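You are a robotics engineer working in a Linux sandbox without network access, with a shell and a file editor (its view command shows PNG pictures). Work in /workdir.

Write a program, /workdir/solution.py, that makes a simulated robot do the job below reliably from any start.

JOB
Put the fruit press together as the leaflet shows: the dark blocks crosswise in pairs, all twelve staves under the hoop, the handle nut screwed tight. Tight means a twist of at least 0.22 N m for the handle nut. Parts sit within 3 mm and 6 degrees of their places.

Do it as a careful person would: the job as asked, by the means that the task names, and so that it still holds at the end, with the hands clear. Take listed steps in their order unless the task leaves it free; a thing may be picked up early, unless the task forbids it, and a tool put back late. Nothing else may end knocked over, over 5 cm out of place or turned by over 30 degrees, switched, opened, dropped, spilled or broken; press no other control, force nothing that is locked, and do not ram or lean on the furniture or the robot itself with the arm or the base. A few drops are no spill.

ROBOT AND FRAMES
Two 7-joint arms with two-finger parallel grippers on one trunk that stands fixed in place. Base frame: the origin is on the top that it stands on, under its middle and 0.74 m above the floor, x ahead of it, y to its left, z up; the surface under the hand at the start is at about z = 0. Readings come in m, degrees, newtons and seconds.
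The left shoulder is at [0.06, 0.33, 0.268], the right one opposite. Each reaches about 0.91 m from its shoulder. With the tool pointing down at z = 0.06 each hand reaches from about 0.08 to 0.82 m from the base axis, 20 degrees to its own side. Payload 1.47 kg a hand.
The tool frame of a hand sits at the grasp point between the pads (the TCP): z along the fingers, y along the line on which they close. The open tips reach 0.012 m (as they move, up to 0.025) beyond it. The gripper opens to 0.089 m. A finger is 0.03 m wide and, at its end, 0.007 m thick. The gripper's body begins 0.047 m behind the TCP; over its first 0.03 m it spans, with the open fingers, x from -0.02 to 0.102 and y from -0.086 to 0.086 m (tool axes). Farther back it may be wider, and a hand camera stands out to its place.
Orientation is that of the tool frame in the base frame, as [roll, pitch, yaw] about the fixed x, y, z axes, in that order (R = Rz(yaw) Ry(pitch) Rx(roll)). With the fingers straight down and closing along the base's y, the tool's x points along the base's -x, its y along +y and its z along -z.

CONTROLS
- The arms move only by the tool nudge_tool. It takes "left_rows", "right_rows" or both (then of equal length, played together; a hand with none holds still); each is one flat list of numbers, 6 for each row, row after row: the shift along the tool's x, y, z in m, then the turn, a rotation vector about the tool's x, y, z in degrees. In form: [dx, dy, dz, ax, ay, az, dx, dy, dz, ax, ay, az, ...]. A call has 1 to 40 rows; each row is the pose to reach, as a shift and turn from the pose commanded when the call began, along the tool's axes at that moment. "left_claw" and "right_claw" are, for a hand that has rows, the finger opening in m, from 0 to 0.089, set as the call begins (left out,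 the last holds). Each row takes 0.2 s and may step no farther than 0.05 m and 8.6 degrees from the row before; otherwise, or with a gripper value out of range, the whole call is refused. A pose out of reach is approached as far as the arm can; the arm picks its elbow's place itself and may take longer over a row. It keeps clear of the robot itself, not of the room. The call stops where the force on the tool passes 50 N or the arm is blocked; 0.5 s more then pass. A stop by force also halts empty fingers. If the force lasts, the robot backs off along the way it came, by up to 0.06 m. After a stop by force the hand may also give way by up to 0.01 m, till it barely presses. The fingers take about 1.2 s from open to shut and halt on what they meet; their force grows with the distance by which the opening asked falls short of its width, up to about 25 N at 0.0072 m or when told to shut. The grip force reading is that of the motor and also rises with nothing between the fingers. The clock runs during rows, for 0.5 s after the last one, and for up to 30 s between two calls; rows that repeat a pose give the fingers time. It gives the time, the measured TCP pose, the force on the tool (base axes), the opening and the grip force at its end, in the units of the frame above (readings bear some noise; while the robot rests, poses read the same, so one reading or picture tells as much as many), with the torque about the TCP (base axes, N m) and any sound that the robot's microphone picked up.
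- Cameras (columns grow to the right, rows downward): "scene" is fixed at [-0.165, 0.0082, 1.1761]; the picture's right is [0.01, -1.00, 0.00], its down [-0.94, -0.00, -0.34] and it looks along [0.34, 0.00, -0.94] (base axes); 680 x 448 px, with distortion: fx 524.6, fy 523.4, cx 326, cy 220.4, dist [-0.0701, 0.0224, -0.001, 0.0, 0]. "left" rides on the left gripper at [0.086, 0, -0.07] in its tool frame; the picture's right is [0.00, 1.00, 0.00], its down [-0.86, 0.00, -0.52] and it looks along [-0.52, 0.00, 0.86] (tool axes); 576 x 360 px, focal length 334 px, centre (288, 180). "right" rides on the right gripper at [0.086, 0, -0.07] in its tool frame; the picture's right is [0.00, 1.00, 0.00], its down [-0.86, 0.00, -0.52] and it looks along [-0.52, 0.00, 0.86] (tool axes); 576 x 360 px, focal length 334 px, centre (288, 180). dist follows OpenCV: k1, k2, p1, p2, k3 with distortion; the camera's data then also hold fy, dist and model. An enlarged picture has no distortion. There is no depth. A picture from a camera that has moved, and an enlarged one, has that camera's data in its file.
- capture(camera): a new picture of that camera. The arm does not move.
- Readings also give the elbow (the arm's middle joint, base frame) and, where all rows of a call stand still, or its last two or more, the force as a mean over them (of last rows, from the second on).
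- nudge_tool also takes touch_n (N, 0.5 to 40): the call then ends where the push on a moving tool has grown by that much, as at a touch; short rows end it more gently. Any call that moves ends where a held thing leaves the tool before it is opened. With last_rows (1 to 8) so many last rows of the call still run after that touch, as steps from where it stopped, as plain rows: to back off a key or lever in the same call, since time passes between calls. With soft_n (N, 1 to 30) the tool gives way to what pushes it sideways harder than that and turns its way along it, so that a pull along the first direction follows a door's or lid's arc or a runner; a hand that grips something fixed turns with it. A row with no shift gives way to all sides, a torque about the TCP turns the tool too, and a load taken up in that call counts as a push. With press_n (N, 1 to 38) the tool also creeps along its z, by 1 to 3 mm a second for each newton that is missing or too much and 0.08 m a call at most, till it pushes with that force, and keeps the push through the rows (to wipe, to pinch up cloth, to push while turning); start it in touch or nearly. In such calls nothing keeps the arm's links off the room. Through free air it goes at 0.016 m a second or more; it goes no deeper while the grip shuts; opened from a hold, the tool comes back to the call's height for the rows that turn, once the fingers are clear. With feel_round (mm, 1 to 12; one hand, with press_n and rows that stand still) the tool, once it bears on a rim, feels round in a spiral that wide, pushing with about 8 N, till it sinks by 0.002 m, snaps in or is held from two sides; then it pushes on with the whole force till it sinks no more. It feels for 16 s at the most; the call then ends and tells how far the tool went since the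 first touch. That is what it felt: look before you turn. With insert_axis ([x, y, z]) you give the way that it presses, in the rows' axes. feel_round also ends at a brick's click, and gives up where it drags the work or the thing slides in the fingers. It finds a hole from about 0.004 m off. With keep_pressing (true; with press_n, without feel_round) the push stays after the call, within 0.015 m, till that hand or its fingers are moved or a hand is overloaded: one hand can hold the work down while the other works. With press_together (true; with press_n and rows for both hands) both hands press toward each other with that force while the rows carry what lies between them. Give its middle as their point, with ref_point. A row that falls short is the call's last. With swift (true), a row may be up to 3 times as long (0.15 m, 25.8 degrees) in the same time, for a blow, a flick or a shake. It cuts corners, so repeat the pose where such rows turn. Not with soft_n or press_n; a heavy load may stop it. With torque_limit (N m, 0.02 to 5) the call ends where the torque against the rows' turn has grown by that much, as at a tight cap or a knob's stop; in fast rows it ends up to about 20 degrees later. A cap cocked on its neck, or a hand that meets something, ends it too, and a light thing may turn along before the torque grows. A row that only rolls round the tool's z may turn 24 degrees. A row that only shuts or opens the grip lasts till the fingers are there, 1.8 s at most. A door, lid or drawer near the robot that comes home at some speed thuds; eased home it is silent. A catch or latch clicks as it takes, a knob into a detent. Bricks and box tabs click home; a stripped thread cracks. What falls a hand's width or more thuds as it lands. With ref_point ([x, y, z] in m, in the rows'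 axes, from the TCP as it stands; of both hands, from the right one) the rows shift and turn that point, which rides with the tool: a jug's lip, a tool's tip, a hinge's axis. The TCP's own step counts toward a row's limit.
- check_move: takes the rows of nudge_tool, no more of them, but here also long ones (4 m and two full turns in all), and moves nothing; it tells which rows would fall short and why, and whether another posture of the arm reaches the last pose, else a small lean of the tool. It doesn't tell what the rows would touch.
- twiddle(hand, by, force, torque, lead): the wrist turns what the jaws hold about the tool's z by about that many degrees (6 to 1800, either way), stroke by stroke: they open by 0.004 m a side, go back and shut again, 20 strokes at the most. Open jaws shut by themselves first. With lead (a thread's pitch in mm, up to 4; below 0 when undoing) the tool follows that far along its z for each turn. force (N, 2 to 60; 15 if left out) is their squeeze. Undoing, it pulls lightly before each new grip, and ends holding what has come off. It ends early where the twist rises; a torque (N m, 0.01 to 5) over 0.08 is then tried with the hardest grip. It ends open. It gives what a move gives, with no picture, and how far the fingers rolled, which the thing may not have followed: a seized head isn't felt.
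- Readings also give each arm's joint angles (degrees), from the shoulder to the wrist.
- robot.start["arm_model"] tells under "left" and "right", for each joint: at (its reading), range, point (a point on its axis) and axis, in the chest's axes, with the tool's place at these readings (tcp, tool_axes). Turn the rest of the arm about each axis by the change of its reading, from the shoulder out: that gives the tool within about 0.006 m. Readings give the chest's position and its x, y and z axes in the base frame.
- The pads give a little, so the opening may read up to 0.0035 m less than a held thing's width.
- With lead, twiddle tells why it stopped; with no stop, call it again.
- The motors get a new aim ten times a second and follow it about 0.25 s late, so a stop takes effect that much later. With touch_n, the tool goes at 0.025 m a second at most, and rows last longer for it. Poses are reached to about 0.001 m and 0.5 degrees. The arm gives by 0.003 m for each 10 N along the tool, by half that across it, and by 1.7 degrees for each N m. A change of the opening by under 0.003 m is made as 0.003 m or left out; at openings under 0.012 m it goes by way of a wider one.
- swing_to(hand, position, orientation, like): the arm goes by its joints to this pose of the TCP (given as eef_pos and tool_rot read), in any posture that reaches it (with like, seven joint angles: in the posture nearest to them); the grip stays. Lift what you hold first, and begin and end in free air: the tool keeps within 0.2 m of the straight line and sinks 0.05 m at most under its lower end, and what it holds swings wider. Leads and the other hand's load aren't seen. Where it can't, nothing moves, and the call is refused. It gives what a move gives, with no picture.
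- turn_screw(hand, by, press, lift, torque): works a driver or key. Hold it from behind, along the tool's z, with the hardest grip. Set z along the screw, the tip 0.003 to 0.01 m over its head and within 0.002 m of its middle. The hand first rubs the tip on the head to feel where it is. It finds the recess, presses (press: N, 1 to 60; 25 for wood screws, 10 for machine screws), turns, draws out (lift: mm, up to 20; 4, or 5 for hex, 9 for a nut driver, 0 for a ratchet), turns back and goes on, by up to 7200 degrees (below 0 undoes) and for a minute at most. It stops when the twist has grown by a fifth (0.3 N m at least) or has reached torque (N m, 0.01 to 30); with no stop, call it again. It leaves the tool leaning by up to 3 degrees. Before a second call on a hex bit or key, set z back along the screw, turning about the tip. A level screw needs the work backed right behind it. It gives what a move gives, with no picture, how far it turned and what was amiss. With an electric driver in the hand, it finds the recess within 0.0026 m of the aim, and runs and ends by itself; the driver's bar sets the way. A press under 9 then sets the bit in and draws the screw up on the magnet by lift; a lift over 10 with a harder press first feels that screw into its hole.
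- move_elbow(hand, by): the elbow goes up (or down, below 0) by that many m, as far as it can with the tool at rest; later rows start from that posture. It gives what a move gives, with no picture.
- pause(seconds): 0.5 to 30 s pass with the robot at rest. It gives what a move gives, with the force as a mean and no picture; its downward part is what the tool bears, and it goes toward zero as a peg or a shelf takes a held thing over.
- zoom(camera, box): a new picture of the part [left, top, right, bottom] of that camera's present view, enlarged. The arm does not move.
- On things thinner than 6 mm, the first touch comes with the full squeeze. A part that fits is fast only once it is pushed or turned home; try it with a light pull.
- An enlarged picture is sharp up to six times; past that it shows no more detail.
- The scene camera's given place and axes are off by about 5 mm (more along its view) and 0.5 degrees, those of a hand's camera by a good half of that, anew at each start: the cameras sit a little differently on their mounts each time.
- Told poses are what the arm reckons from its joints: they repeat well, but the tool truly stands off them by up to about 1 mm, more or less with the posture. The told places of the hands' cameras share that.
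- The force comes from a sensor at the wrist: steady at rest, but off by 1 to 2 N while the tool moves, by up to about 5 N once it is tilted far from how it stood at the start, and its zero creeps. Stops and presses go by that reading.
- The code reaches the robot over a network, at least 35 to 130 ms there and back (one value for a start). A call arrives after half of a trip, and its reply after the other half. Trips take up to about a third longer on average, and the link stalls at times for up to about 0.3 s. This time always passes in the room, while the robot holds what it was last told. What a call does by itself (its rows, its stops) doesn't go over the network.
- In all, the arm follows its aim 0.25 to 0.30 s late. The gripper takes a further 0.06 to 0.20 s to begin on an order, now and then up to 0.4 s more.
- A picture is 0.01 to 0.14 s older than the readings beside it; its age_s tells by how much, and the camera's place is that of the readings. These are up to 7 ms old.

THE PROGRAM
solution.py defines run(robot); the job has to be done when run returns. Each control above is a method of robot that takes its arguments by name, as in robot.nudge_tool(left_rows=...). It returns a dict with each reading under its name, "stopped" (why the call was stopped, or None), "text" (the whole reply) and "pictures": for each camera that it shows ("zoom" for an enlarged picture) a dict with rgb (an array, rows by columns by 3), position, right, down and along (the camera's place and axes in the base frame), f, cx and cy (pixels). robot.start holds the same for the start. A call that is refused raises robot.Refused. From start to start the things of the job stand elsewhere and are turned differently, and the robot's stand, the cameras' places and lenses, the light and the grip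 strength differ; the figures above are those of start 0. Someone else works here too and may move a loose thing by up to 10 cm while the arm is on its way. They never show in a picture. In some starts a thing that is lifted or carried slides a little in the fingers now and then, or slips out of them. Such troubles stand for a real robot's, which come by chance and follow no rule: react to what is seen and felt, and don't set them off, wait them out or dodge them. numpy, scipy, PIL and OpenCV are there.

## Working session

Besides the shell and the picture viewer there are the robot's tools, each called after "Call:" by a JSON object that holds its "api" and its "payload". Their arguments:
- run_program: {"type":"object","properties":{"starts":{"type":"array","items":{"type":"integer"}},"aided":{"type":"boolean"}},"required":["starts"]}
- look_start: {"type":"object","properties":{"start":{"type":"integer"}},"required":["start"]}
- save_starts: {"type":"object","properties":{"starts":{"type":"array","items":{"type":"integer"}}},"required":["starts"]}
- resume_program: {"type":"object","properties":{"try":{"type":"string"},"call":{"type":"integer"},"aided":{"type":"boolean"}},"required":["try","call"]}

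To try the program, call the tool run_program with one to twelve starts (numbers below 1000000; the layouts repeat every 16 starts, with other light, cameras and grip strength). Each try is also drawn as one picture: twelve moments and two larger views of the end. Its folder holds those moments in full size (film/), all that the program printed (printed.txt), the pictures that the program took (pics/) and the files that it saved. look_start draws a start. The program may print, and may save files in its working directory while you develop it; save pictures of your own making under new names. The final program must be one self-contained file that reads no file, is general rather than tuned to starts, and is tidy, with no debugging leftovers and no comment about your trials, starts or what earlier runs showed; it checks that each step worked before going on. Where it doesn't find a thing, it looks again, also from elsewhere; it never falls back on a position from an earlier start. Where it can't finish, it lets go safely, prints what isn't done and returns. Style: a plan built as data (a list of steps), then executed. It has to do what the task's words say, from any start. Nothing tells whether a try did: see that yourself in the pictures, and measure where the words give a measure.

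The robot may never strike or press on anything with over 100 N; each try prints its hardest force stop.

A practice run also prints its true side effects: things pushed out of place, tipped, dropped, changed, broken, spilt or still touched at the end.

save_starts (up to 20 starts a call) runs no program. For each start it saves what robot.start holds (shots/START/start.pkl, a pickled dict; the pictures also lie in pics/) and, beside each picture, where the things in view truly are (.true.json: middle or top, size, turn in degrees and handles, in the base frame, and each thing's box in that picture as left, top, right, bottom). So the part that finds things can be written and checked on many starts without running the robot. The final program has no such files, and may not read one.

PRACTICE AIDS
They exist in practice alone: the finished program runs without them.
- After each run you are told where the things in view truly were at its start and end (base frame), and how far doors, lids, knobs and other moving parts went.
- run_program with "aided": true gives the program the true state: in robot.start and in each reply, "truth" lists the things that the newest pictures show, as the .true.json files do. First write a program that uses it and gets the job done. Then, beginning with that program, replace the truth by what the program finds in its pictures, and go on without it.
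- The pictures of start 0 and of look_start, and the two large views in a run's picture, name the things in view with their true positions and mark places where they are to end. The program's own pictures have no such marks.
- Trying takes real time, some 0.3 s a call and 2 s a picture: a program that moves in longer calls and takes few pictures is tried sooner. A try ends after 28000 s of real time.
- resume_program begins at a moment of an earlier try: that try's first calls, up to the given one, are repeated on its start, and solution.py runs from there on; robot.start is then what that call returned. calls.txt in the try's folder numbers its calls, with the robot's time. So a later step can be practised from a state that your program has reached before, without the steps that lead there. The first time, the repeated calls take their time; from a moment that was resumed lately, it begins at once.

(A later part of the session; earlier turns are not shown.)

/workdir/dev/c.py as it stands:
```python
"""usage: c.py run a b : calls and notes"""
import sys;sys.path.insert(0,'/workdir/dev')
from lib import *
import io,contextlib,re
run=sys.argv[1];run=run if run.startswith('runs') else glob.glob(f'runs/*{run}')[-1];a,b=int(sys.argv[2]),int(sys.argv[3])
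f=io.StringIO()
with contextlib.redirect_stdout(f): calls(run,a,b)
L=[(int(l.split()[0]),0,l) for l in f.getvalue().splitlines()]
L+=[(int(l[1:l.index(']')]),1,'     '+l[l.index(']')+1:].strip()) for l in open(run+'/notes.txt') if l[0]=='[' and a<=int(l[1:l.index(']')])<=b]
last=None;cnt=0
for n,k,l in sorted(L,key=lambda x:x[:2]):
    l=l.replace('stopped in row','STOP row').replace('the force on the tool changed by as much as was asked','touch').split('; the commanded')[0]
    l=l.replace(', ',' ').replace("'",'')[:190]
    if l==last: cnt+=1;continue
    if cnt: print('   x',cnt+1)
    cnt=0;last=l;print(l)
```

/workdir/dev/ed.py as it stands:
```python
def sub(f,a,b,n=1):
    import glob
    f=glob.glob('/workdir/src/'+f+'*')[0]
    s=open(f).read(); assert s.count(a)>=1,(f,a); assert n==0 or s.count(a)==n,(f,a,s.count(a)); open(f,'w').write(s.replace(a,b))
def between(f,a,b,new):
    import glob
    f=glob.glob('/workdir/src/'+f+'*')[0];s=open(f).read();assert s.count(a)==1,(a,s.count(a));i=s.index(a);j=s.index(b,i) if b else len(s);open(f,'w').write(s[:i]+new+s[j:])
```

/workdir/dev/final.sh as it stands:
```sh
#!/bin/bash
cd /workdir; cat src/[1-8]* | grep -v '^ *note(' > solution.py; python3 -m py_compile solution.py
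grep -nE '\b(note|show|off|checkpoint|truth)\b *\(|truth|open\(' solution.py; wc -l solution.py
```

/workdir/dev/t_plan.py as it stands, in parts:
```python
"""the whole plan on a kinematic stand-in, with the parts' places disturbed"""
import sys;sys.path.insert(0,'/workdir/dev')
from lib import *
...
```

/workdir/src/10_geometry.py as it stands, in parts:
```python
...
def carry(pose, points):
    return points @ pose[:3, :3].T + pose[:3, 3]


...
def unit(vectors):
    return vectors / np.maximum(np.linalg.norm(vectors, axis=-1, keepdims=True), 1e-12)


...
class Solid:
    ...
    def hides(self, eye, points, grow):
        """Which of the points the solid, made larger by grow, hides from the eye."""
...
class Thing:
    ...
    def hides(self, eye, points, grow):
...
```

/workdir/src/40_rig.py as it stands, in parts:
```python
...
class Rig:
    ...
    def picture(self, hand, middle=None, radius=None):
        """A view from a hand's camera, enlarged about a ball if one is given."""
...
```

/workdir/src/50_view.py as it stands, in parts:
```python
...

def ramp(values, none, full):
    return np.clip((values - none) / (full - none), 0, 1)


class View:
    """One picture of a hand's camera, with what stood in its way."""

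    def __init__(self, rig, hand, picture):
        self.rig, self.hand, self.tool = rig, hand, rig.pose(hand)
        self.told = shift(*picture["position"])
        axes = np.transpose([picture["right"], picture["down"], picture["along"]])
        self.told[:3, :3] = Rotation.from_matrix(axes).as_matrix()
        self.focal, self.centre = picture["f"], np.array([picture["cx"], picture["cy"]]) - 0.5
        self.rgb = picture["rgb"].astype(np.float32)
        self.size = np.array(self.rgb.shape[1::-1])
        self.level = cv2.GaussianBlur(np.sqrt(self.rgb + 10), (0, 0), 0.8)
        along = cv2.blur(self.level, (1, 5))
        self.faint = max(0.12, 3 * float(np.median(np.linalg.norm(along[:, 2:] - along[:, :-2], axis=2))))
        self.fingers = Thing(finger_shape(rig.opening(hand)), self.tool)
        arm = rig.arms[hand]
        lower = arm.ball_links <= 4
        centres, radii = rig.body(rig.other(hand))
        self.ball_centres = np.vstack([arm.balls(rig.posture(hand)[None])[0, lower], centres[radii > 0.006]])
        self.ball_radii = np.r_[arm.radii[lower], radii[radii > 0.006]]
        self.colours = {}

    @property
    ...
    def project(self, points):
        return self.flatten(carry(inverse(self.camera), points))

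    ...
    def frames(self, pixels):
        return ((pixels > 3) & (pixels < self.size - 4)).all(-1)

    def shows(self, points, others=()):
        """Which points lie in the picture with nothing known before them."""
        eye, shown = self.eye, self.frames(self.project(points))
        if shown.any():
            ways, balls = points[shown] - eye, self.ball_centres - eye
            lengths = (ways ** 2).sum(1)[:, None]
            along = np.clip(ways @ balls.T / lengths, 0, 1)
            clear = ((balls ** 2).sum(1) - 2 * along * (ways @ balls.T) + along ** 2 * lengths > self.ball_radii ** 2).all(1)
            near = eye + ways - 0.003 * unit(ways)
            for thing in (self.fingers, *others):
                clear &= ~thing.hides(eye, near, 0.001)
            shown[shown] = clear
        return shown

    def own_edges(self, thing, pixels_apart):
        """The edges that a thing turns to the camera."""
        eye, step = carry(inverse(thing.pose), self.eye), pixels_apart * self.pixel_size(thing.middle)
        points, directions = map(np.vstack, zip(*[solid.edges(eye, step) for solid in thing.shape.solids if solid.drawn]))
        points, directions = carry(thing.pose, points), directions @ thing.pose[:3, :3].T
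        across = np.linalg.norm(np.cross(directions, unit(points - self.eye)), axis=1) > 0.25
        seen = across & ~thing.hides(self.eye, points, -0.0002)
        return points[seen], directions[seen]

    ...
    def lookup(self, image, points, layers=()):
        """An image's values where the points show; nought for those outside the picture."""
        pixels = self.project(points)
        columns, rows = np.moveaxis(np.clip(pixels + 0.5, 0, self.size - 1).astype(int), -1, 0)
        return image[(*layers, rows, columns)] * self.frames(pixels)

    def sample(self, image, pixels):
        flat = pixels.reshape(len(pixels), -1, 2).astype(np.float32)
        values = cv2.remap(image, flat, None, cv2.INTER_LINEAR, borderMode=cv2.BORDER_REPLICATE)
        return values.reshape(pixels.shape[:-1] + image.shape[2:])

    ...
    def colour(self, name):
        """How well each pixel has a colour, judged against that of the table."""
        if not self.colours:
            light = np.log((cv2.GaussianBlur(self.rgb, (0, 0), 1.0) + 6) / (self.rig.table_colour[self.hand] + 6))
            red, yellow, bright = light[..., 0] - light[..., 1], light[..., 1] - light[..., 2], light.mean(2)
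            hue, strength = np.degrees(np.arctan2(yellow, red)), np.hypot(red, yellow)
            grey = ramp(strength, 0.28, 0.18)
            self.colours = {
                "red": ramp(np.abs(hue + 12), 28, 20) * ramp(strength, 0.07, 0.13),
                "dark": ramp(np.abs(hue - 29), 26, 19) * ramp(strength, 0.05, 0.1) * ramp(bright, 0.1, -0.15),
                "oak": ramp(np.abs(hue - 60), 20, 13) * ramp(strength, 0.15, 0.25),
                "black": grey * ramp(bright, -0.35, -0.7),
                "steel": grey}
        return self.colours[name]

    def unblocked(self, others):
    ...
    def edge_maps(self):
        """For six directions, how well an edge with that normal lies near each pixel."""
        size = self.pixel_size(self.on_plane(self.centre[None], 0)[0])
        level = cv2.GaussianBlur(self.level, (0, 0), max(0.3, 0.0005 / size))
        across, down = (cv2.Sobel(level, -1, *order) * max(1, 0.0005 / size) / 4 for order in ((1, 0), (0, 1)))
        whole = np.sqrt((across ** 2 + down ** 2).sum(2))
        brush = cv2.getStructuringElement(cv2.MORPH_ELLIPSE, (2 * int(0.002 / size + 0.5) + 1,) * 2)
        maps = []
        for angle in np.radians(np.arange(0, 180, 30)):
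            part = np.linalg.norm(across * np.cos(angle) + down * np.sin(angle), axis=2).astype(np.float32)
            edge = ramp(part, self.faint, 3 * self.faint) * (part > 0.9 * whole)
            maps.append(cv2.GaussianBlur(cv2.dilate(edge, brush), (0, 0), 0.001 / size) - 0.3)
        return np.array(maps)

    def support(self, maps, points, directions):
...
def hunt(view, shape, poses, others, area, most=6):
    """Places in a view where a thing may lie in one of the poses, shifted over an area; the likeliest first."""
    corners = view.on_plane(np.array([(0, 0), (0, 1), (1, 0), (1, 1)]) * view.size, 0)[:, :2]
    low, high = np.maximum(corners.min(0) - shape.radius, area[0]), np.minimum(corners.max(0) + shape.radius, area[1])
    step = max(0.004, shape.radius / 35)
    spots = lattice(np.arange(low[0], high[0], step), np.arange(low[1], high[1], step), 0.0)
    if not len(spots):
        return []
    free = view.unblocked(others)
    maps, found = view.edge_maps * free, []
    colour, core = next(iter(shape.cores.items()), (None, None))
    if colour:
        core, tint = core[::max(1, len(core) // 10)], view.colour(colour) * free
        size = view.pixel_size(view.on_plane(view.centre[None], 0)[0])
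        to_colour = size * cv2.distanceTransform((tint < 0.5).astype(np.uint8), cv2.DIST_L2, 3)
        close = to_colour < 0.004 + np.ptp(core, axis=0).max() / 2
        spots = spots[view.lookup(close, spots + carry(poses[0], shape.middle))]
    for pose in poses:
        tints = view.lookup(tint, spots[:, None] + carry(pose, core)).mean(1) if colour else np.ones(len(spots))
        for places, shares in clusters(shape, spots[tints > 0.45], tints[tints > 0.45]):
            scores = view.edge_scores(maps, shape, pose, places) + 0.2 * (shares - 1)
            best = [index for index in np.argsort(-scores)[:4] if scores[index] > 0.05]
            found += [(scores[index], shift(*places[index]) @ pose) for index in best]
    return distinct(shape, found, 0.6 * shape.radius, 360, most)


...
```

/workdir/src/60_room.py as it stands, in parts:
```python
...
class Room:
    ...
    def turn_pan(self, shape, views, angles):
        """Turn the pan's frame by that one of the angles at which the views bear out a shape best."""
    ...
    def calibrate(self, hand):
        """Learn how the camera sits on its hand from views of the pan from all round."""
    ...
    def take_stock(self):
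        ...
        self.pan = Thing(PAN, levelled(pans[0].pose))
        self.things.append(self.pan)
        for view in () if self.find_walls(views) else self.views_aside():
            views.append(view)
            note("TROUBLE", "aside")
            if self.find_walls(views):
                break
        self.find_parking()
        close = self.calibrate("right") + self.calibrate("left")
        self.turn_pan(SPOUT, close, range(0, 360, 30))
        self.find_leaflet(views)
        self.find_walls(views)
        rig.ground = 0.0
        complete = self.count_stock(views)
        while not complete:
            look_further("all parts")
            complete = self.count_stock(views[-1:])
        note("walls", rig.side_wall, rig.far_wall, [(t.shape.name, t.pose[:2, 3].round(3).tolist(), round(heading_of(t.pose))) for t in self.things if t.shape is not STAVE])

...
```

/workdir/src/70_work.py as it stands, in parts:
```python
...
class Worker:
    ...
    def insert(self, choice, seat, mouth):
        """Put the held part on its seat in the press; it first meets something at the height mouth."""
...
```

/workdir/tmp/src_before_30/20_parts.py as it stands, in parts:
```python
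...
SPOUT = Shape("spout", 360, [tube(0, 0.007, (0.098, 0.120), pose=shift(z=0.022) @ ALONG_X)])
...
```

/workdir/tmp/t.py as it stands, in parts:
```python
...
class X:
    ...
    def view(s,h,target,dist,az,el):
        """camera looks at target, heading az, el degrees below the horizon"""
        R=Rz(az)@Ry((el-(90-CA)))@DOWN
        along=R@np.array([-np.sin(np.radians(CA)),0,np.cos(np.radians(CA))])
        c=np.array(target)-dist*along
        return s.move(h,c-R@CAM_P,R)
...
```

```bash
cd /workdir; cat > tmp/e.py <<'E'
import sys;sys.path.insert(0,'/workdir/dev')
from ed import *
sub('50','self.rgb = picture["rgb"].astype(np.float32)','self.rgb = picture["rgb"]')
sub('50','np.sqrt(self.rgb + 10)','np.sqrt(self.rgb.astype(np.float32) + 10)')
sub('50','''            light = np.log((cv2.GaussianBlur(self.rgb, (0, 0), 1.0) + 6) / (self.rig.table_colour[self.hand] + 6))
''','''            smooth = cv2.GaussianBlur(self.rgb.astype(np.float32), (0, 0), 1.0)
            light = np.log((smooth + 6) / (self.rig.table_colour[self.hand] + 6), dtype=np.float32)
''')
sub('50','''            self.colours = {
''','''            colours = {
''')
sub('50','''                "steel": grey}
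''','''                "steel": grey}
            self.colours = {key: image.astype(np.float16) for key, image in colours.items()}
''')
sub('50','        return np.array(maps)\n','        return np.array(maps, np.float16)\n')
sub('50','''def ramp(values, none, full):
    return np.clip((values - none) / (full - none), 0, 1)
''','''def ramp(values, none, full):
    return np.clip((values - none) / (full - none), 0, 1)


def in_portions(function, points, size):
    """A function's values for an array of points, worked out for about so many at a time to spare memory."""
    return np.concatenate([function(part) for part in np.array_split(points, 1 + points.size // (3 * size))])
''')
between('50','''        eye, shown = self.eye, self.frames(self.project(points))''','''    def own_edges''','''        def clear(part):
            ways, balls = part - eye, self.ball_centres - eye
            lengths = (ways ** 2).sum(1)[:, None]
            along = np.clip(ways @ balls.T / lengths, 0, 1)
            free = ((balls ** 2).sum(1) - 2 * along * (ways @ balls.T) + along ** 2 * lengths > self.ball_radii ** 2).all(1)
            near = part - 0.003 * unit(ways)
            for thing in (self.fingers, *others):
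                free &= ~thing.hides(eye, near, 0.001)
            return free

        eye, shown = self.eye, self.frames(self.project(points))
        if shown.any():
            shown[shown] = in_portions(clear, points[shown], 3000)
        return shown

''')
between('50','''        pixels = self.project(points)
        columns, rows = np.moveaxis''','''    def sample(''','''        def values(part):
            pixels = self.project(part)
            columns, rows = np.moveaxis(np.clip(pixels + 0.5, 0, self.size - 1).astype(int), -1, 0)
            return image[(*layers, rows, columns)].astype(np.float32) * self.frames(pixels)

        return in_portions(values, points, 30000)

''')
sub('50','spots = spots[view.lookup(close, spots + carry(poses[0], shape.middle))]','spots = spots[view.lookup(close, spots + carry(poses[0], shape.middle)) > 0]')
sub('60','''        close = self.calibrate("right") + self.calibrate("left")
        self.turn_pan(SPOUT, close, range(0, 360, 30))
''','''        self.turn_pan(SPOUT, self.calibrate("right") + self.calibrate("left"), range(0, 360, 30))
''')
E
python3 tmp/e.py; grep -n "lookup(" src/*; export OMP_NUM_THREADS=1 OPENBLAS_NUM_THREADS=1; sed -i 's/^note=lambda \*a:None;/note=lambda *a:print(*a) if a[0] in ("calib","walls","leaflet") else None;/' tmp/t12.py; python3 tmp/t12.py runs/033_start157 | cut -c1-330; grep "calib\|walls\|leaflet" runs/033_start157/notes.txt | cut -c1-330
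```

```text
src/50_view.py:95:    def lookup(self, image, points, layers=()):
src/50_view.py:137:                tints.append(self.lookup(self.colour(colour), points).mean())
src/50_view.py:188:        return self.lookup(maps, points, [np.round(np.degrees(np.arctan2(along[:, 0], -along[:, 1])) / 30).astype(int) % 6])
src/50_view.py:306:        spots = spots[view.lookup(close, spots + carry(poses[0], shape.middle)) > 0]
src/50_view.py:308:        tints = view.lookup(tint, spots[:, None] + carry(pose, core)).mean(1) if colour else np.ones(len(spots))
src/50_view.py:338:    tinted = np.array([view.lookup(view.colour(colour), points) > 0.3 for view in views])
base (43, 43)
loaded (85, 86)
rec (143, 143)
sightings pan [50, 79] (208, 208) 11.3
find_walls  [54, 79] (208, 208) 0.4
find_parking  [55, 65] (208, 208) 4.3
calib right 5 [-0.0011 -0.0003  0.0034 -0.0984  0.17   -0.3624] [0.3103 0.0297] 0.0 [0.9  0.85 0.87 0.9  0.93]
calibrate  [91, 114] (239, 239) 28.8
calib left 5 [ 0.0011  0.0007 -0.0003 -0.1443  0.1384 -0.0163] [0.3101 0.03  ] -0.1 [0.91 0.9  0.93 0.92 0.91]
calibrate  [128, 150] (276, 276) 26.9
leaflet 2.230120360851288
find_leaflet  [55, 73] (276, 276) 2.0
find_walls  [55, 69] (276, 276) 0.2
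sightings rack [59, 78] (276, 276) 19.1
sightings disc [59, 72] (276, 276) 0.9
sightings hoop [59, 80] (276, 276) 3.8
sightings collar [59, 72] (276, 276) 0.7
sightings block [59, 72] (276, 276) 1.8
sightings nut [59, 72] (276, 276) 16.5
walls -0.6108442725928074 0.74 [('pole', [0.0, 0.0], 0), ('pan', [0.31, 0.03], 0), ('leaflet', [0.523, -0.017], -2), ('rack', [0.442, -0.174], 175), ('rack', [0.41, 0.259], 168), ('disc', [0.241, 0.223], 0), ('hoop', [0.255, -0.232], 2), ('collar', [0.174, -0.434], 0), ('block', [0.348, 0.466], 173), ('block', [0.293, 0.375], 92
end (276, 276)
[35] calib right 5 [-0.0011 -0.0003  0.0034 -0.0984  0.17   -0.3624] [0.3103 0.0297] 0.0 [0.9  0.85 0.87 0.9  0.93]
[50] calib left 5 [ 0.0011  0.0007 -0.0003 -0.1443  0.1384 -0.0163] [0.3101 0.03  ] -0.1 [0.91 0.9  0.93 0.92 0.91]
[50] leaflet 2.2299790382385254
[50] walls -0.6108442725928074 0.74 [('pole', [0.0, 0.0], 0), ('pan', [0.31, 0.03], 0), ('leaflet', [0.523, -0.017], -2), ('rack', [0.442, -0.174], 175), ('rack', [0.41, 0.259], 168), ('disc', [0.241, 0.223], 0), ('hoop', [0.255, -0.232], 2), ('collar', [0.174, -0.434], 0), ('block', [0.348, 0.466], 173), ('block', [0.293, 0.375
```

```bash
cd /workdir; python3 dev/c.py 033_start152 146 166 | cut -c1-190; echo; python3 dev/c.py 033_start153 492 512 | cut -c1-190
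```

```text
146 nudge l  [0.3613 0.0495 0.1838] [179.8 30.9 -89.6] F [-0.4 0.4 -0.2] w 0.0889 296.3 
147 capture l
     pan (-0.1 -0.4 -0.2 | 0.1 -0.3 -0.0) [0.87 0.96 0.46]
     placed (0.4 -1.5 0.3 | 0.0 0.4 0.3) [0.96 0.98 1.  ] T[-2.0 1.2 -0.3 tilt 0/0]
     STEP 5 lay a dark block crosswise on the first pair (2 of 2) 296
     == shift block left 3.66 16 17 (-13.3 0.0 32.0 | 0.0 145.0 0.0) (140.0 89.0 0.0 | 0.0 0.0 135.0)
148 swing l  [0.3615 0.0496 0.2447] [179.9 30.9 -89.6] F [-0.3 0.3 -0.3] w 0.0889 309.6 
149 swing l  [0.1514 0.1871 0.1656] [180.0 35.1 -41.6] F [-0.3 0.1 -0.1] w 0.0889 311.6 
150 swing l  [0.1517 0.1875 0.1057] [-179.9 35.2 -41.6] F [-0.6 0.6 -0.1] w 0.0889 312.9 
151 zoom l
     examine block (-2.6 -0.2 0.1 | -0.1 -0.5 0.1) [0.99 1.   1.  ]
152 nudge l  [0.1357 0.2023 0.0685] [-179.9 35.3 -41.1] F [-0.5 0.3 -0.1] w 0.0889 314.9 
153 nudge l {touch_n: 8} [0.1214 0.2141 0.0443] [179.8 35.4 -41.8] F [-0.8 0.3 0.6] w 0.0889 317.4 STOP row 9 (left hand): touch
     TROUBLE the left hand met something: STOP row 9 (left hand): touch
154 nudge l  [0.1213 0.2139 0.1844] [-179.9 35.4 -41.5] F [-0.3 0.2 -0.4] w 0.0889 319.6 
155 swing l  [0.1514 0.1441 0.2811] [179.8 -3.0 -61.6] F [-0.1 0.0 -0.2] w 0.0889 322.2 
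156 capture l
157 swing l  [0.0884 0.0884 0.2024] [-179.9 -2.9 -81.5] F [-0.2 0.2 -0.2] w 0.0889 324.7 
158 zoom l
159 swing l  [0.0838 0.1239 0.203] [-173.9 -2.9 -17.0] F [-0.1 0.2 -0.4] w 0.0889 327.7 
160 swing l  [0.0893 0.158 0.2114] [-180.0 -16.1 48.7] F [-0.4 0.0 -0.2] w 0.0889 330.2 
161 zoom l
     seek block (80.0 146.9 0.0 | -0.0 0.0 139.6) 1 [((80.1 147.2 -0.2 | -0.1 -0.0 139.5) array([0.97 1.   1.  ]) T[0.1 -0.2 -0.2 tilt 0/0])]
     == block left 1.12 3
162 swing l  [0.092 0.1346 0.162] [-159.6 4.7 2.6] F [-0.5 0.3 0.0] w 0.0889 339.0 
163 swing l  [0.1152 0.1166 0.1026] [179.9 30.2 -40.8] F [-0.3 0.2 0.0] w 0.0889 341.5 
164 zoom l
     examine block (-1.1 -0.3 0.2 | -0.1 -0.4 0.3) [1. 1. 1.]
165 nudge l  [0.0997 0.1312 0.0648] [180.0 30.2 -40.2] F [-0.3 0.3 0.0] w 0.0889 343.4 
166 nudge l {touch_n: 8} [0.0823 0.1461 0.0252] [-179.5 29.9 -39.9] F [-0.2 0.1 -0.2] w 0.0889 346.5 

492 nudge l {left_claw: 0.02} [0.3947 0.1876 0.1295] [179.6 0.6 -29.9] F [0.0 0.0 0.0] w 0.0199 990.7 
493 nudge l  [0.3947 0.1876 0.1927] [179.6 0.5 -29.9] F [-0.2 0.5 -0.2] w 0.0199 992.4 
494 capture l
     pan (0.2 -0.3 -0.3 | 0.0 -0.1 0.0) [0.89 0.95 0.21]
     placed (0.3 -0.4 -0.0 | 0.0 -0.2 -0.0) [0.86 1.   0.64] T[0.7 0.6 -0.2 tilt 0/0]
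     STEP 19 put the hoop over the staves 992
     == hoop left 0.31 0
495 nudge l {left_claw: 0.042} [0.3947 0.1877 0.1925] [179.6 0.6 -29.9] F [-0.3 0.6 0.0] w 0.0421 996.7 
496 swing l  [0.3945 0.1877 0.2522] [179.7 0.5 -29.9] F [0.1 0.6 -0.1] w 0.0421 998.1 
497 swing l  [0.3876 -0.0661 0.1787] [180.0 0.0 -58.3] F [0.6 0.3 -0.2] w 0.0421 999.7 
498 swing l  [0.3888 -0.0649 0.1191] [180.0 0.1 -58.3] F [0.3 0.5 0.2] w 0.0421 1000.9 
499 zoom l
     examine hoop (2.5 -0.3 -0.4 | -0.1 -0.4 0.0) [0.86 1.   0.82]
500 nudge l  [0.3899 -0.0647 0.074] [-179.5 -0.1 -58.3] F [0.1 0.3 0.1] w 0.0421 1003.0 
501 nudge l {touch_n: 8} [0.3916 -0.0652 0.041] [-179.6 -0.2 -58.3] F [0.3 -0.4 1.1] w 0.0421 1005.8 STOP row 10 (left hand): touch
     TROUBLE the left hand met something: STOP row 10 (left hand): touch
502 nudge l  [0.3904 -0.0647 0.1908] [-179.5 -0.1 -58.3] F [0.2 0.4 -0.2] w 0.0421 1008.0 
503 swing l  [0.4075 -0.1607 0.2809] [179.8 -3.1 -38.3] F [0.0 0.0 0.1] w 0.0421 1010.0 
504 capture l
505 swing l  [0.3729 -0.0827 0.1996] [179.8 -3.2 -38.3] F [0.1 0.1 0.0] w 0.0421 1041.8 
506 zoom l
507 swing l  [0.3772 -0.0158 0.2] [179.8 -3.0 31.8] F [0.3 0.4 0.1] w 0.0421 1045.0 
508 zoom l
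     seek hoop (326.7 -47.0 -0.1 | -0.0 -0.0 1.1) 1 [((326.9 -46.5 -0.8 | -0.0 -0.2 10.5) array([0.81 1.   0.84]) T?)]
     == hoop left 0.43 1
509 swing l  [0.3398 -0.114 0.1167] [-180.0 0.0 10.8] F [-0.1 0.3 0.1] w 0.0421 1055.6 
510 zoom l
     examine hoop (-0.5 -0.5 -0.5 | -0.2 -0.1 0.0) [0.81 1.   0.82]
511 nudge l  [0.338 -0.1144 0.0746] [179.9 0.0 10.2] F [0.1 0.7 -0.1] w 0.0421 1058.6 
512 nudge l {touch_n: 8} [0.3389 -0.1135 0.0274] [-180.0 0.0 10.2] F [0.1 0.1 0.2] w 0.0421 1061.6 
```

```bash
cd /workdir; dev/final.sh; python3 dev/unused.py; cat src/10* src/20*
```

```text
1967 solution.py
long lines []
"""Put the fruit press together with two arms and their hand cameras.

Lengths are in metres, angles in degrees, poses are 4 x 4 matrices in the base frame.
The job is the list that build_plan() returns; run() carries it out step by step.
"""
from collections import Counter, namedtuple
from functools import cached_property
from itertools import product

import cv2
import numpy as np
from scipy.spatial.transform import Rotation

HANDS = ("left", "right")


class Trouble(Exception):
    """A move or a check did not turn out as it should."""


class OutOfReach(Trouble):
    """A move was not begun, as the arm can't make it."""


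class Hopeless(Trouble):
    """Trying again would not help: a thing shows nowhere, or no hand can get at it."""


# ---------------------------------------------------------------- poses

def shift(x=0.0, y=0.0, z=0.0):
    pose = np.eye(4)
    pose[:3, 3] = x, y, z
    return pose


def turn(x=0.0, y=0.0, z=0.0):
    """The pose turned by a rotation vector."""
    pose = np.eye(4)
    pose[:3, :3] = cv2.Rodrigues(np.radians([x, y, z]))[0]
    return pose


def inverse(pose):
    return np.linalg.inv(pose)


def carry(pose, points):
    return points @ pose[:3, :3].T + pose[:3, 3]


def twist_of(pose):
    """Shift and rotation vector of a pose, as six numbers."""
    return np.r_[pose[:3, 3], Rotation.from_matrix(pose[:3, :3]).as_rotvec(degrees=True)]


def pose_of(twist):
    return shift(*twist[:3]) @ turn(*twist[3:])


def apart(one, other):
    """Distance and angle between two poses."""
    twist = twist_of(inverse(one) @ other)
    return np.linalg.norm(twist[:3]), np.linalg.norm(twist[3:])


def heading_of(pose):
    return np.degrees(np.arctan2(pose[1, 0], pose[0, 0]))


def tilt_of(pose):
    return np.degrees(np.arccos(np.clip(pose[2, 2], -1, 1)))


def levelled(pose, height=0.0):
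    return shift(*pose[:2, 3], height) @ turn(z=heading_of(pose))


def raised(pose, height):
    return shift(z=height) @ pose


def unit(vectors):
    return vectors / np.maximum(np.linalg.norm(vectors, axis=-1, keepdims=True), 1e-12)


def spaced(start, end, step):
    return np.linspace(start, end, int(np.linalg.norm(np.subtract(end, start)) / step) + 2)


def lattice(xs, ys, zs):
    return np.stack(np.meshgrid(xs, ys, zs), -1).reshape(-1, 3)


def pointing_down(heading=0.0, lean=0.0, bank=0.0):
    """Tool orientation: the camera looks towards heading, the wrist leans that way, then aside."""
    return turn(z=heading) @ turn(y=lean) @ turn(x=bank) @ turn(y=180)


# ---------------------------------------------------------------- solids

class Solid:
    """A box, or a tube along its z, that knows distances, lines of sight and its own edges."""

    def __init__(self, pose, half, colour, bore=None, drawn=True, rounding=0.0):
        self.pose, self.back, self.half = pose, inverse(pose), np.array(half, float)
        self.colour, self.bore, self.drawn, self.rounding = colour, bore, drawn, rounding

    def distance(self, points):
        local = carry(self.back, points)
        over = np.abs(local) - self.half
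        if self.bore is not None:
            radius = np.hypot(local[..., 0], local[..., 1])
            over[..., 0] = np.maximum(radius - self.half[0], self.bore - radius if self.bore else -1)
            over[..., 1] = -1
        return np.linalg.norm(np.maximum(over, 0), axis=-1) + np.minimum(over.max(-1), 0)

    def hides(self, eye, points, grow):
        """Which of the points the solid, made larger by grow, hides from the eye."""
        start = carry(self.back, eye)
        way = carry(self.back, points) - start
        way[np.abs(way) < 1e-9] = 1e-9
        half = self.half + grow - 0.5 * self.rounding
        one, other = (-half - start) / way, (half - start) / way
        enter = np.maximum(np.minimum(one, other).max(1), 0)
        leave = np.minimum(np.maximum(one, other).min(1), 1)
        if self.bore is None:
            return enter < leave

        def within(radius):
            square = (way[:, :2] ** 2).sum(1)
            middle = -(way[:, :2] @ start[:2]) / square
            span = np.sqrt(np.maximum(middle ** 2 - (start[:2] @ start[:2] - radius ** 2) / square, 0))
            return middle - span, middle + span

        first, last = within(half[0])
        enter, leave = np.maximum(enter, first), np.minimum(leave, last)
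        first, last = within(max(self.bore - grow, 0) if self.bore else 0)
        return (enter < leave) & ((enter < first) | (leave > last))

    def edges(self, eye, step):
        """Points along the edges and the outline as seen from the eye, with their directions."""
        eye, inner, axes, pieces = carry(self.back, eye), self.half - self.rounding, np.eye(3), []

        def line(middle, axis, *normals):
            count = max(1, int(2 * inner[axis] / step))
            points = middle + np.outer(((np.arange(count) + 0.5) / count * 2 - 1) * inner[axis], axes[axis])
            pieces.append(np.broadcast_arrays(points, axes[axis], *normals))

        if self.bore is None:
            for axis, one, other in product(range(3), (-1, 1), (-1, 1)):
                normals = one * axes[axis - 1], other * axes[axis - 2]
                line(sum(normals) * inner, axis, *normals)
        else:
            for radius, side in ((inner[0], 1), (self.bore + self.rounding, -1))[:1 + bool(self.bore)]:
                angle = np.linspace(0, 2 * np.pi, max(12, int(2 * np.pi * radius / step)), endpoint=False)
                out = np.c_[np.cos(angle), np.sin(angle), 0 * angle]
                for up in (-axes[2], axes[2]):
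                    pieces.append(np.broadcast_arrays(radius * out + up * inner, np.cross(axes[2], out), side * out, up))
            distance = np.hypot(*eye[:2])
            for side in (-1, 1) if distance > 2 * self.half[0] else ():
                angle = np.arctan2(eye[1], eye[0]) + side * np.arccos(self.half[0] / distance)
                out = np.array([np.cos(angle), np.sin(angle), 0])
                line(inner[0] * out, 2, out + unit(eye), out - unit(eye))
        points, directions, one, other = map(np.vstack, zip(*pieces))
        faces_seen = np.sum([((eye - points) * normal).sum(1) > 0 for normal in (one, other)], axis=0)
        across = np.cross(directions, eye - points)
        across *= np.sign((across * (one + other)).sum(1, keepdims=True))
        points += self.rounding * unit(np.where(faces_seen[:, None] == 2, one + other, across))
        return carry(self.pose, points[faces_seen > 0]), directions[faces_seen > 0] @ self.pose[:3, :3].T

    def skin(self, step):
        """Points spread over the surface."""
        grid = lattice(*[spaced(-half, half, step) for half in self.half])
        if self.bore is None:
            return carry(self.pose, grid[np.isclose(np.abs(grid), self.half).any(1)])
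        rings = []
        for z in spaced(-self.half[2], self.half[2], step):
            for radius in spaced(self.bore, self.half[0], step):
                if np.isclose(abs(z), self.half[2]) or np.isclose(radius, self.half[0]):
                    angle = np.linspace(0, 2 * np.pi, int(2 * np.pi * radius / step) + 1, endpoint=False)
                    rings.append(np.c_[radius * np.cos(angle), radius * np.sin(angle), 0 * angle + z])
        return carry(self.pose, np.vstack(rings))

    def core(self):
        """Points well inside, which show the solid's colour."""
        bore = self.bore and self.bore + 0.004
        return Solid(self.pose, np.maximum(self.half - 0.004, 0), None, bore).skin(0.012)

    def moved(self, pose):
        return Solid(pose @ self.pose, self.half, self.colour, self.bore, self.drawn, self.rounding)


def box(x, y, z, colour=None, pose=np.eye(4), drawn=True, rounding=0.0):
    """A box over the ranges x, y and z of a frame."""
    low, high = np.transpose([x, y, z])
    return Solid(pose @ shift(*(low + high) / 2), np.abs(high - low) / 2, colour, None, drawn, rounding)


def tube(bore, radius, z, colour=None, pose=np.eye(4), drawn=True, rounding=0.0):
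    return Solid(pose @ shift(z=np.mean(z)), (radius, radius, (z[1] - z[0]) / 2), colour, bore, drawn, rounding)


def about(size, middle=0.0):
    return middle - size / 2, middle + size / 2


class Shape:
    """A kind of thing. Its frame lies at the middle of its underside; period is its symmetry about z."""

    def __init__(self, name, period, solids):
        self.name, self.period, self.solids = name, period, solids
        self.reversible = len(solids) == 1
        self.skin = np.vstack([solid.skin(0.012) for solid in solids])
        self.middle = (self.skin.min(0) + self.skin.max(0)) / 2
        self.radius = np.linalg.norm(self.skin - self.middle, axis=1).max()
        self.inside = np.vstack([solid.core() for solid in solids])
        self.cores = {colour: np.vstack([solid.core() for solid in solids if solid.colour == colour])
                      for colour in dict.fromkeys(solid.colour for solid in solids if solid.colour)}


class Thing:
    def __init__(self, shape, pose):
        self.shape, self.pose = shape, pose

    @property
    def middle(self):
        return carry(self.pose, self.shape.middle)

    @property
    def skin(self):
        return carry(self.pose, self.shape.skin)

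    def gaps(self, centres, radii):
        """How far balls stay from the thing; a rough figure for those that are far from it."""
        gaps = np.linalg.norm(centres - self.middle, axis=-1) - radii - self.shape.radius
        near = gaps < 0.06
        if near.any():
            local = carry(inverse(self.pose), centres[near])
            distance = np.min([solid.distance(local) for solid in self.shape.solids], axis=0)
            gaps[near] = distance - np.broadcast_to(radii, gaps.shape)[near]
        return gaps

    def hides(self, eye, points, grow):
        ways = points - eye
        nearest = np.clip(ways @ (self.middle - eye) / (ways ** 2).sum(1), 0, 1)
        hidden = np.linalg.norm(eye + ways * nearest[:, None] - self.middle, axis=1) < self.shape.radius + 0.005
        if hidden.any():
            back = inverse(self.pose)
            local_eye, local = carry(back, eye), carry(back, points[hidden])
            hidden[hidden] = np.any([solid.hides(local_eye, local, grow) for solid in self.shape.solids], axis=0)
        return hidden


def alike(shape, pose, step=30):
    """The poses in which a shape looks the same as in this one."""
    ways_up = [pose, pose @ shift(z=2 * shape.middle[2]) @ turn(y=180)][:1 + shape.reversible]
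    return [way @ turn(z=angle) for way in ways_up for angle in range(0, 360, shape.period or step)]


def joined(things):
    """Things that move together as one, in the frame of the first."""
    if len(things) == 1:
        return things[0]
    first = things[0]
    solids = [solid.moved(inverse(first.pose) @ thing.pose) for thing in things for solid in thing.shape.solids]
    return Thing(Shape(first.shape.name, 360, solids), first.pose)


def round_parts(shape):
    """A shape that is known by the edges of its tubes alone, whichever way it is turned."""
    return Shape(shape.name, 0, [Solid(solid.pose, solid.half, None, solid.bore, solid.drawn and solid.bore is not None)
                                 for solid in shape.solids])


# ---------------------------------------------------------------- the parts of the press

FLOOR = 0.030
SPINDLE_TOP = 0.135
SLOT_RADIUS = 0.067
DISC_THICKNESS = 0.016
BLOCK_HEIGHT = 0.026
BLOCK_OFFSET = 0.029
COLLAR_HEIGHT = 0.020
RIB_TOP = 0.0435
HOOP_DEPTH = 0.015
THREAD_START = 0.129
THREAD_PITCH = 0.002
STAVE_LENGTH = 0.100
BEVEL = 0.0015
HUB_RADIUS = 0.015
HUB_HEIGHT = 0.044
BAR_HEIGHT = 0.034
ALONG_X = turn(y=90)
ALONG_BAR = shift(z=BAR_HEIGHT) @ turn(x=90)

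SPOUT = Shape("spout", 360, [tube(0, 0.007, (0.098, 0.120), pose=shift(z=0.022) @ ALONG_X)])
SPINDLE = Shape("spindle", 0, [
    tube(0, 0.007, (FLOOR, SPINDLE_TOP - 0.002)),
    tube(0, 0.0052, (SPINDLE_TOP - 0.0005, SPINDLE_TOP))])
PAN = Shape("pan", 30, [
    tube(0.099, 0.103, (0.044, 0.045)),
    tube(0.093, 0.093, (FLOOR, FLOOR)),
    tube(0, 0.098, (0.018, FLOOR - 0.0005), "red", drawn=False),
    tube(0.097, 0.101, (FLOOR, 0.044), drawn=False),
    tube(0, 0.06, (0, 0.018), drawn=False),
    *SPINDLE.solids,
    *[box(ribs, about(0.022), (FLOOR, RIB_TOP), pose=turn(z=angle))
      for angle in range(0, 360, 30) for ribs in ((0.0573, 0.0617), (0.0723, 0.0764))]])
DISC = Shape("disc", 0, [
    tube(0.0079, 0.055, (0, DISC_THICKNESS), "oak"),
    tube(0.0079, 0.014, (DISC_THICKNESS, 0.030))])
BLOCK = Shape("block", 180, [box(about(0.022), about(0.074), (0, BLOCK_HEIGHT), "dark", rounding=0.0017)])
COLLAR = Shape("collar", 0, [tube(0.008, 0.029, (0, 0.010), "red"), tube(0.008, 0.015, (0.010, COLLAR_HEIGHT), "red")])
STAVE = Shape("stave", 180, [box(about(0.010), about(0.028), (BEVEL, STAVE_LENGTH - BEVEL), "oak")])
HOOP = Shape("hoop", 0, [
    tube(0.061, 0.079, (0.0175, 0.018), "steel"),
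    tube(0.076, 0.079, (0, 0.0175), drawn=False),
    tube(0.079, 0.079, (0, 0))])
NUT = Shape("nut", 180, [
    tube(0, HUB_RADIUS, (0, 0.022), "black"),
    tube(0, HUB_RADIUS, (0.0185, HUB_HEIGHT), "black", rounding=0.0025),
    tube(0, 0.005, about(0.084), "steel", ALONG_BAR),
    *[tube(0, 0.0065, about(0.0115, end), "steel", ALONG_BAR, rounding=0.001) for end in (-0.04725, 0.04725)]])
RACK = Shape("rack", 180, [box(about(0.096), about(0.152), (0, 0.018), "oak")])
RACK_PLACES = [shift(x, y, 0.006) for x in (-0.028, 0.028) for y in (-0.05, 0, 0.05)]
FULL_RACK = Shape("rack", 180, RACK.solids + [STAVE.solids[0].moved(place) for place in RACK_PLACES])
LEAFLET = Shape("leaflet", 360, [
    box((0, 0.001), about(0.43), (0, 0.30), pose=turn(y=30)),
    *[box((0.005 + 0.577 * z, 0.16), about(0.425), (0, z), drawn=False) for z in (0.05, 0.1, 0.15, 0.2, 0.25)]])
UNSEEN = Shape("unseen", 360, [box((0.44, 0.75), about(1.2), (0, 0.14)), box((0.5, 0.75), about(1.2), (0, 0.22)),
                               box((0.56, 0.75), about(1.2), (0, 0.29))])
CAMERA_POLE = Shape("pole", 360, [
    tube(0, 0.05, (0, 0.08)),
    box((-0.12, 0.07), about(0.06), (0.07, 0.115)),
    tube(0, 0.025, (0, 0.52), pose=shift(-0.03, 0, 0.1) @ turn(y=-12.4)),
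    box((-0.22, -0.02), about(0.18), (0.54, 0.72))])


def laid(shape, way):
    """The pose of a shape that is turned in some way and lies on the table at the origin."""
    return shift(*-carry(way, shape.middle)[:2], -carry(way, shape.skin)[:, 2].min()) @ way


# How a part may rest on the table, first of all as it is laid out.
RESTS = {
    BLOCK: [np.eye(4), laid(BLOCK, ALONG_X)],
    COLLAR: [np.eye(4), laid(COLLAR, ALONG_X), laid(COLLAR, turn(y=180))],
    STAVE: [np.eye(4), laid(STAVE, ALONG_X), laid(STAVE, ALONG_X @ turn(z=90))],
    HOOP: [np.eye(4), shift(z=0.018), *[laid(HOOP, turn(y=tilt)) for tilt in (9, 20)]],
    NUT: [laid(NUT, ALONG_X), np.eye(4), laid(NUT, turn(y=180))]}
```

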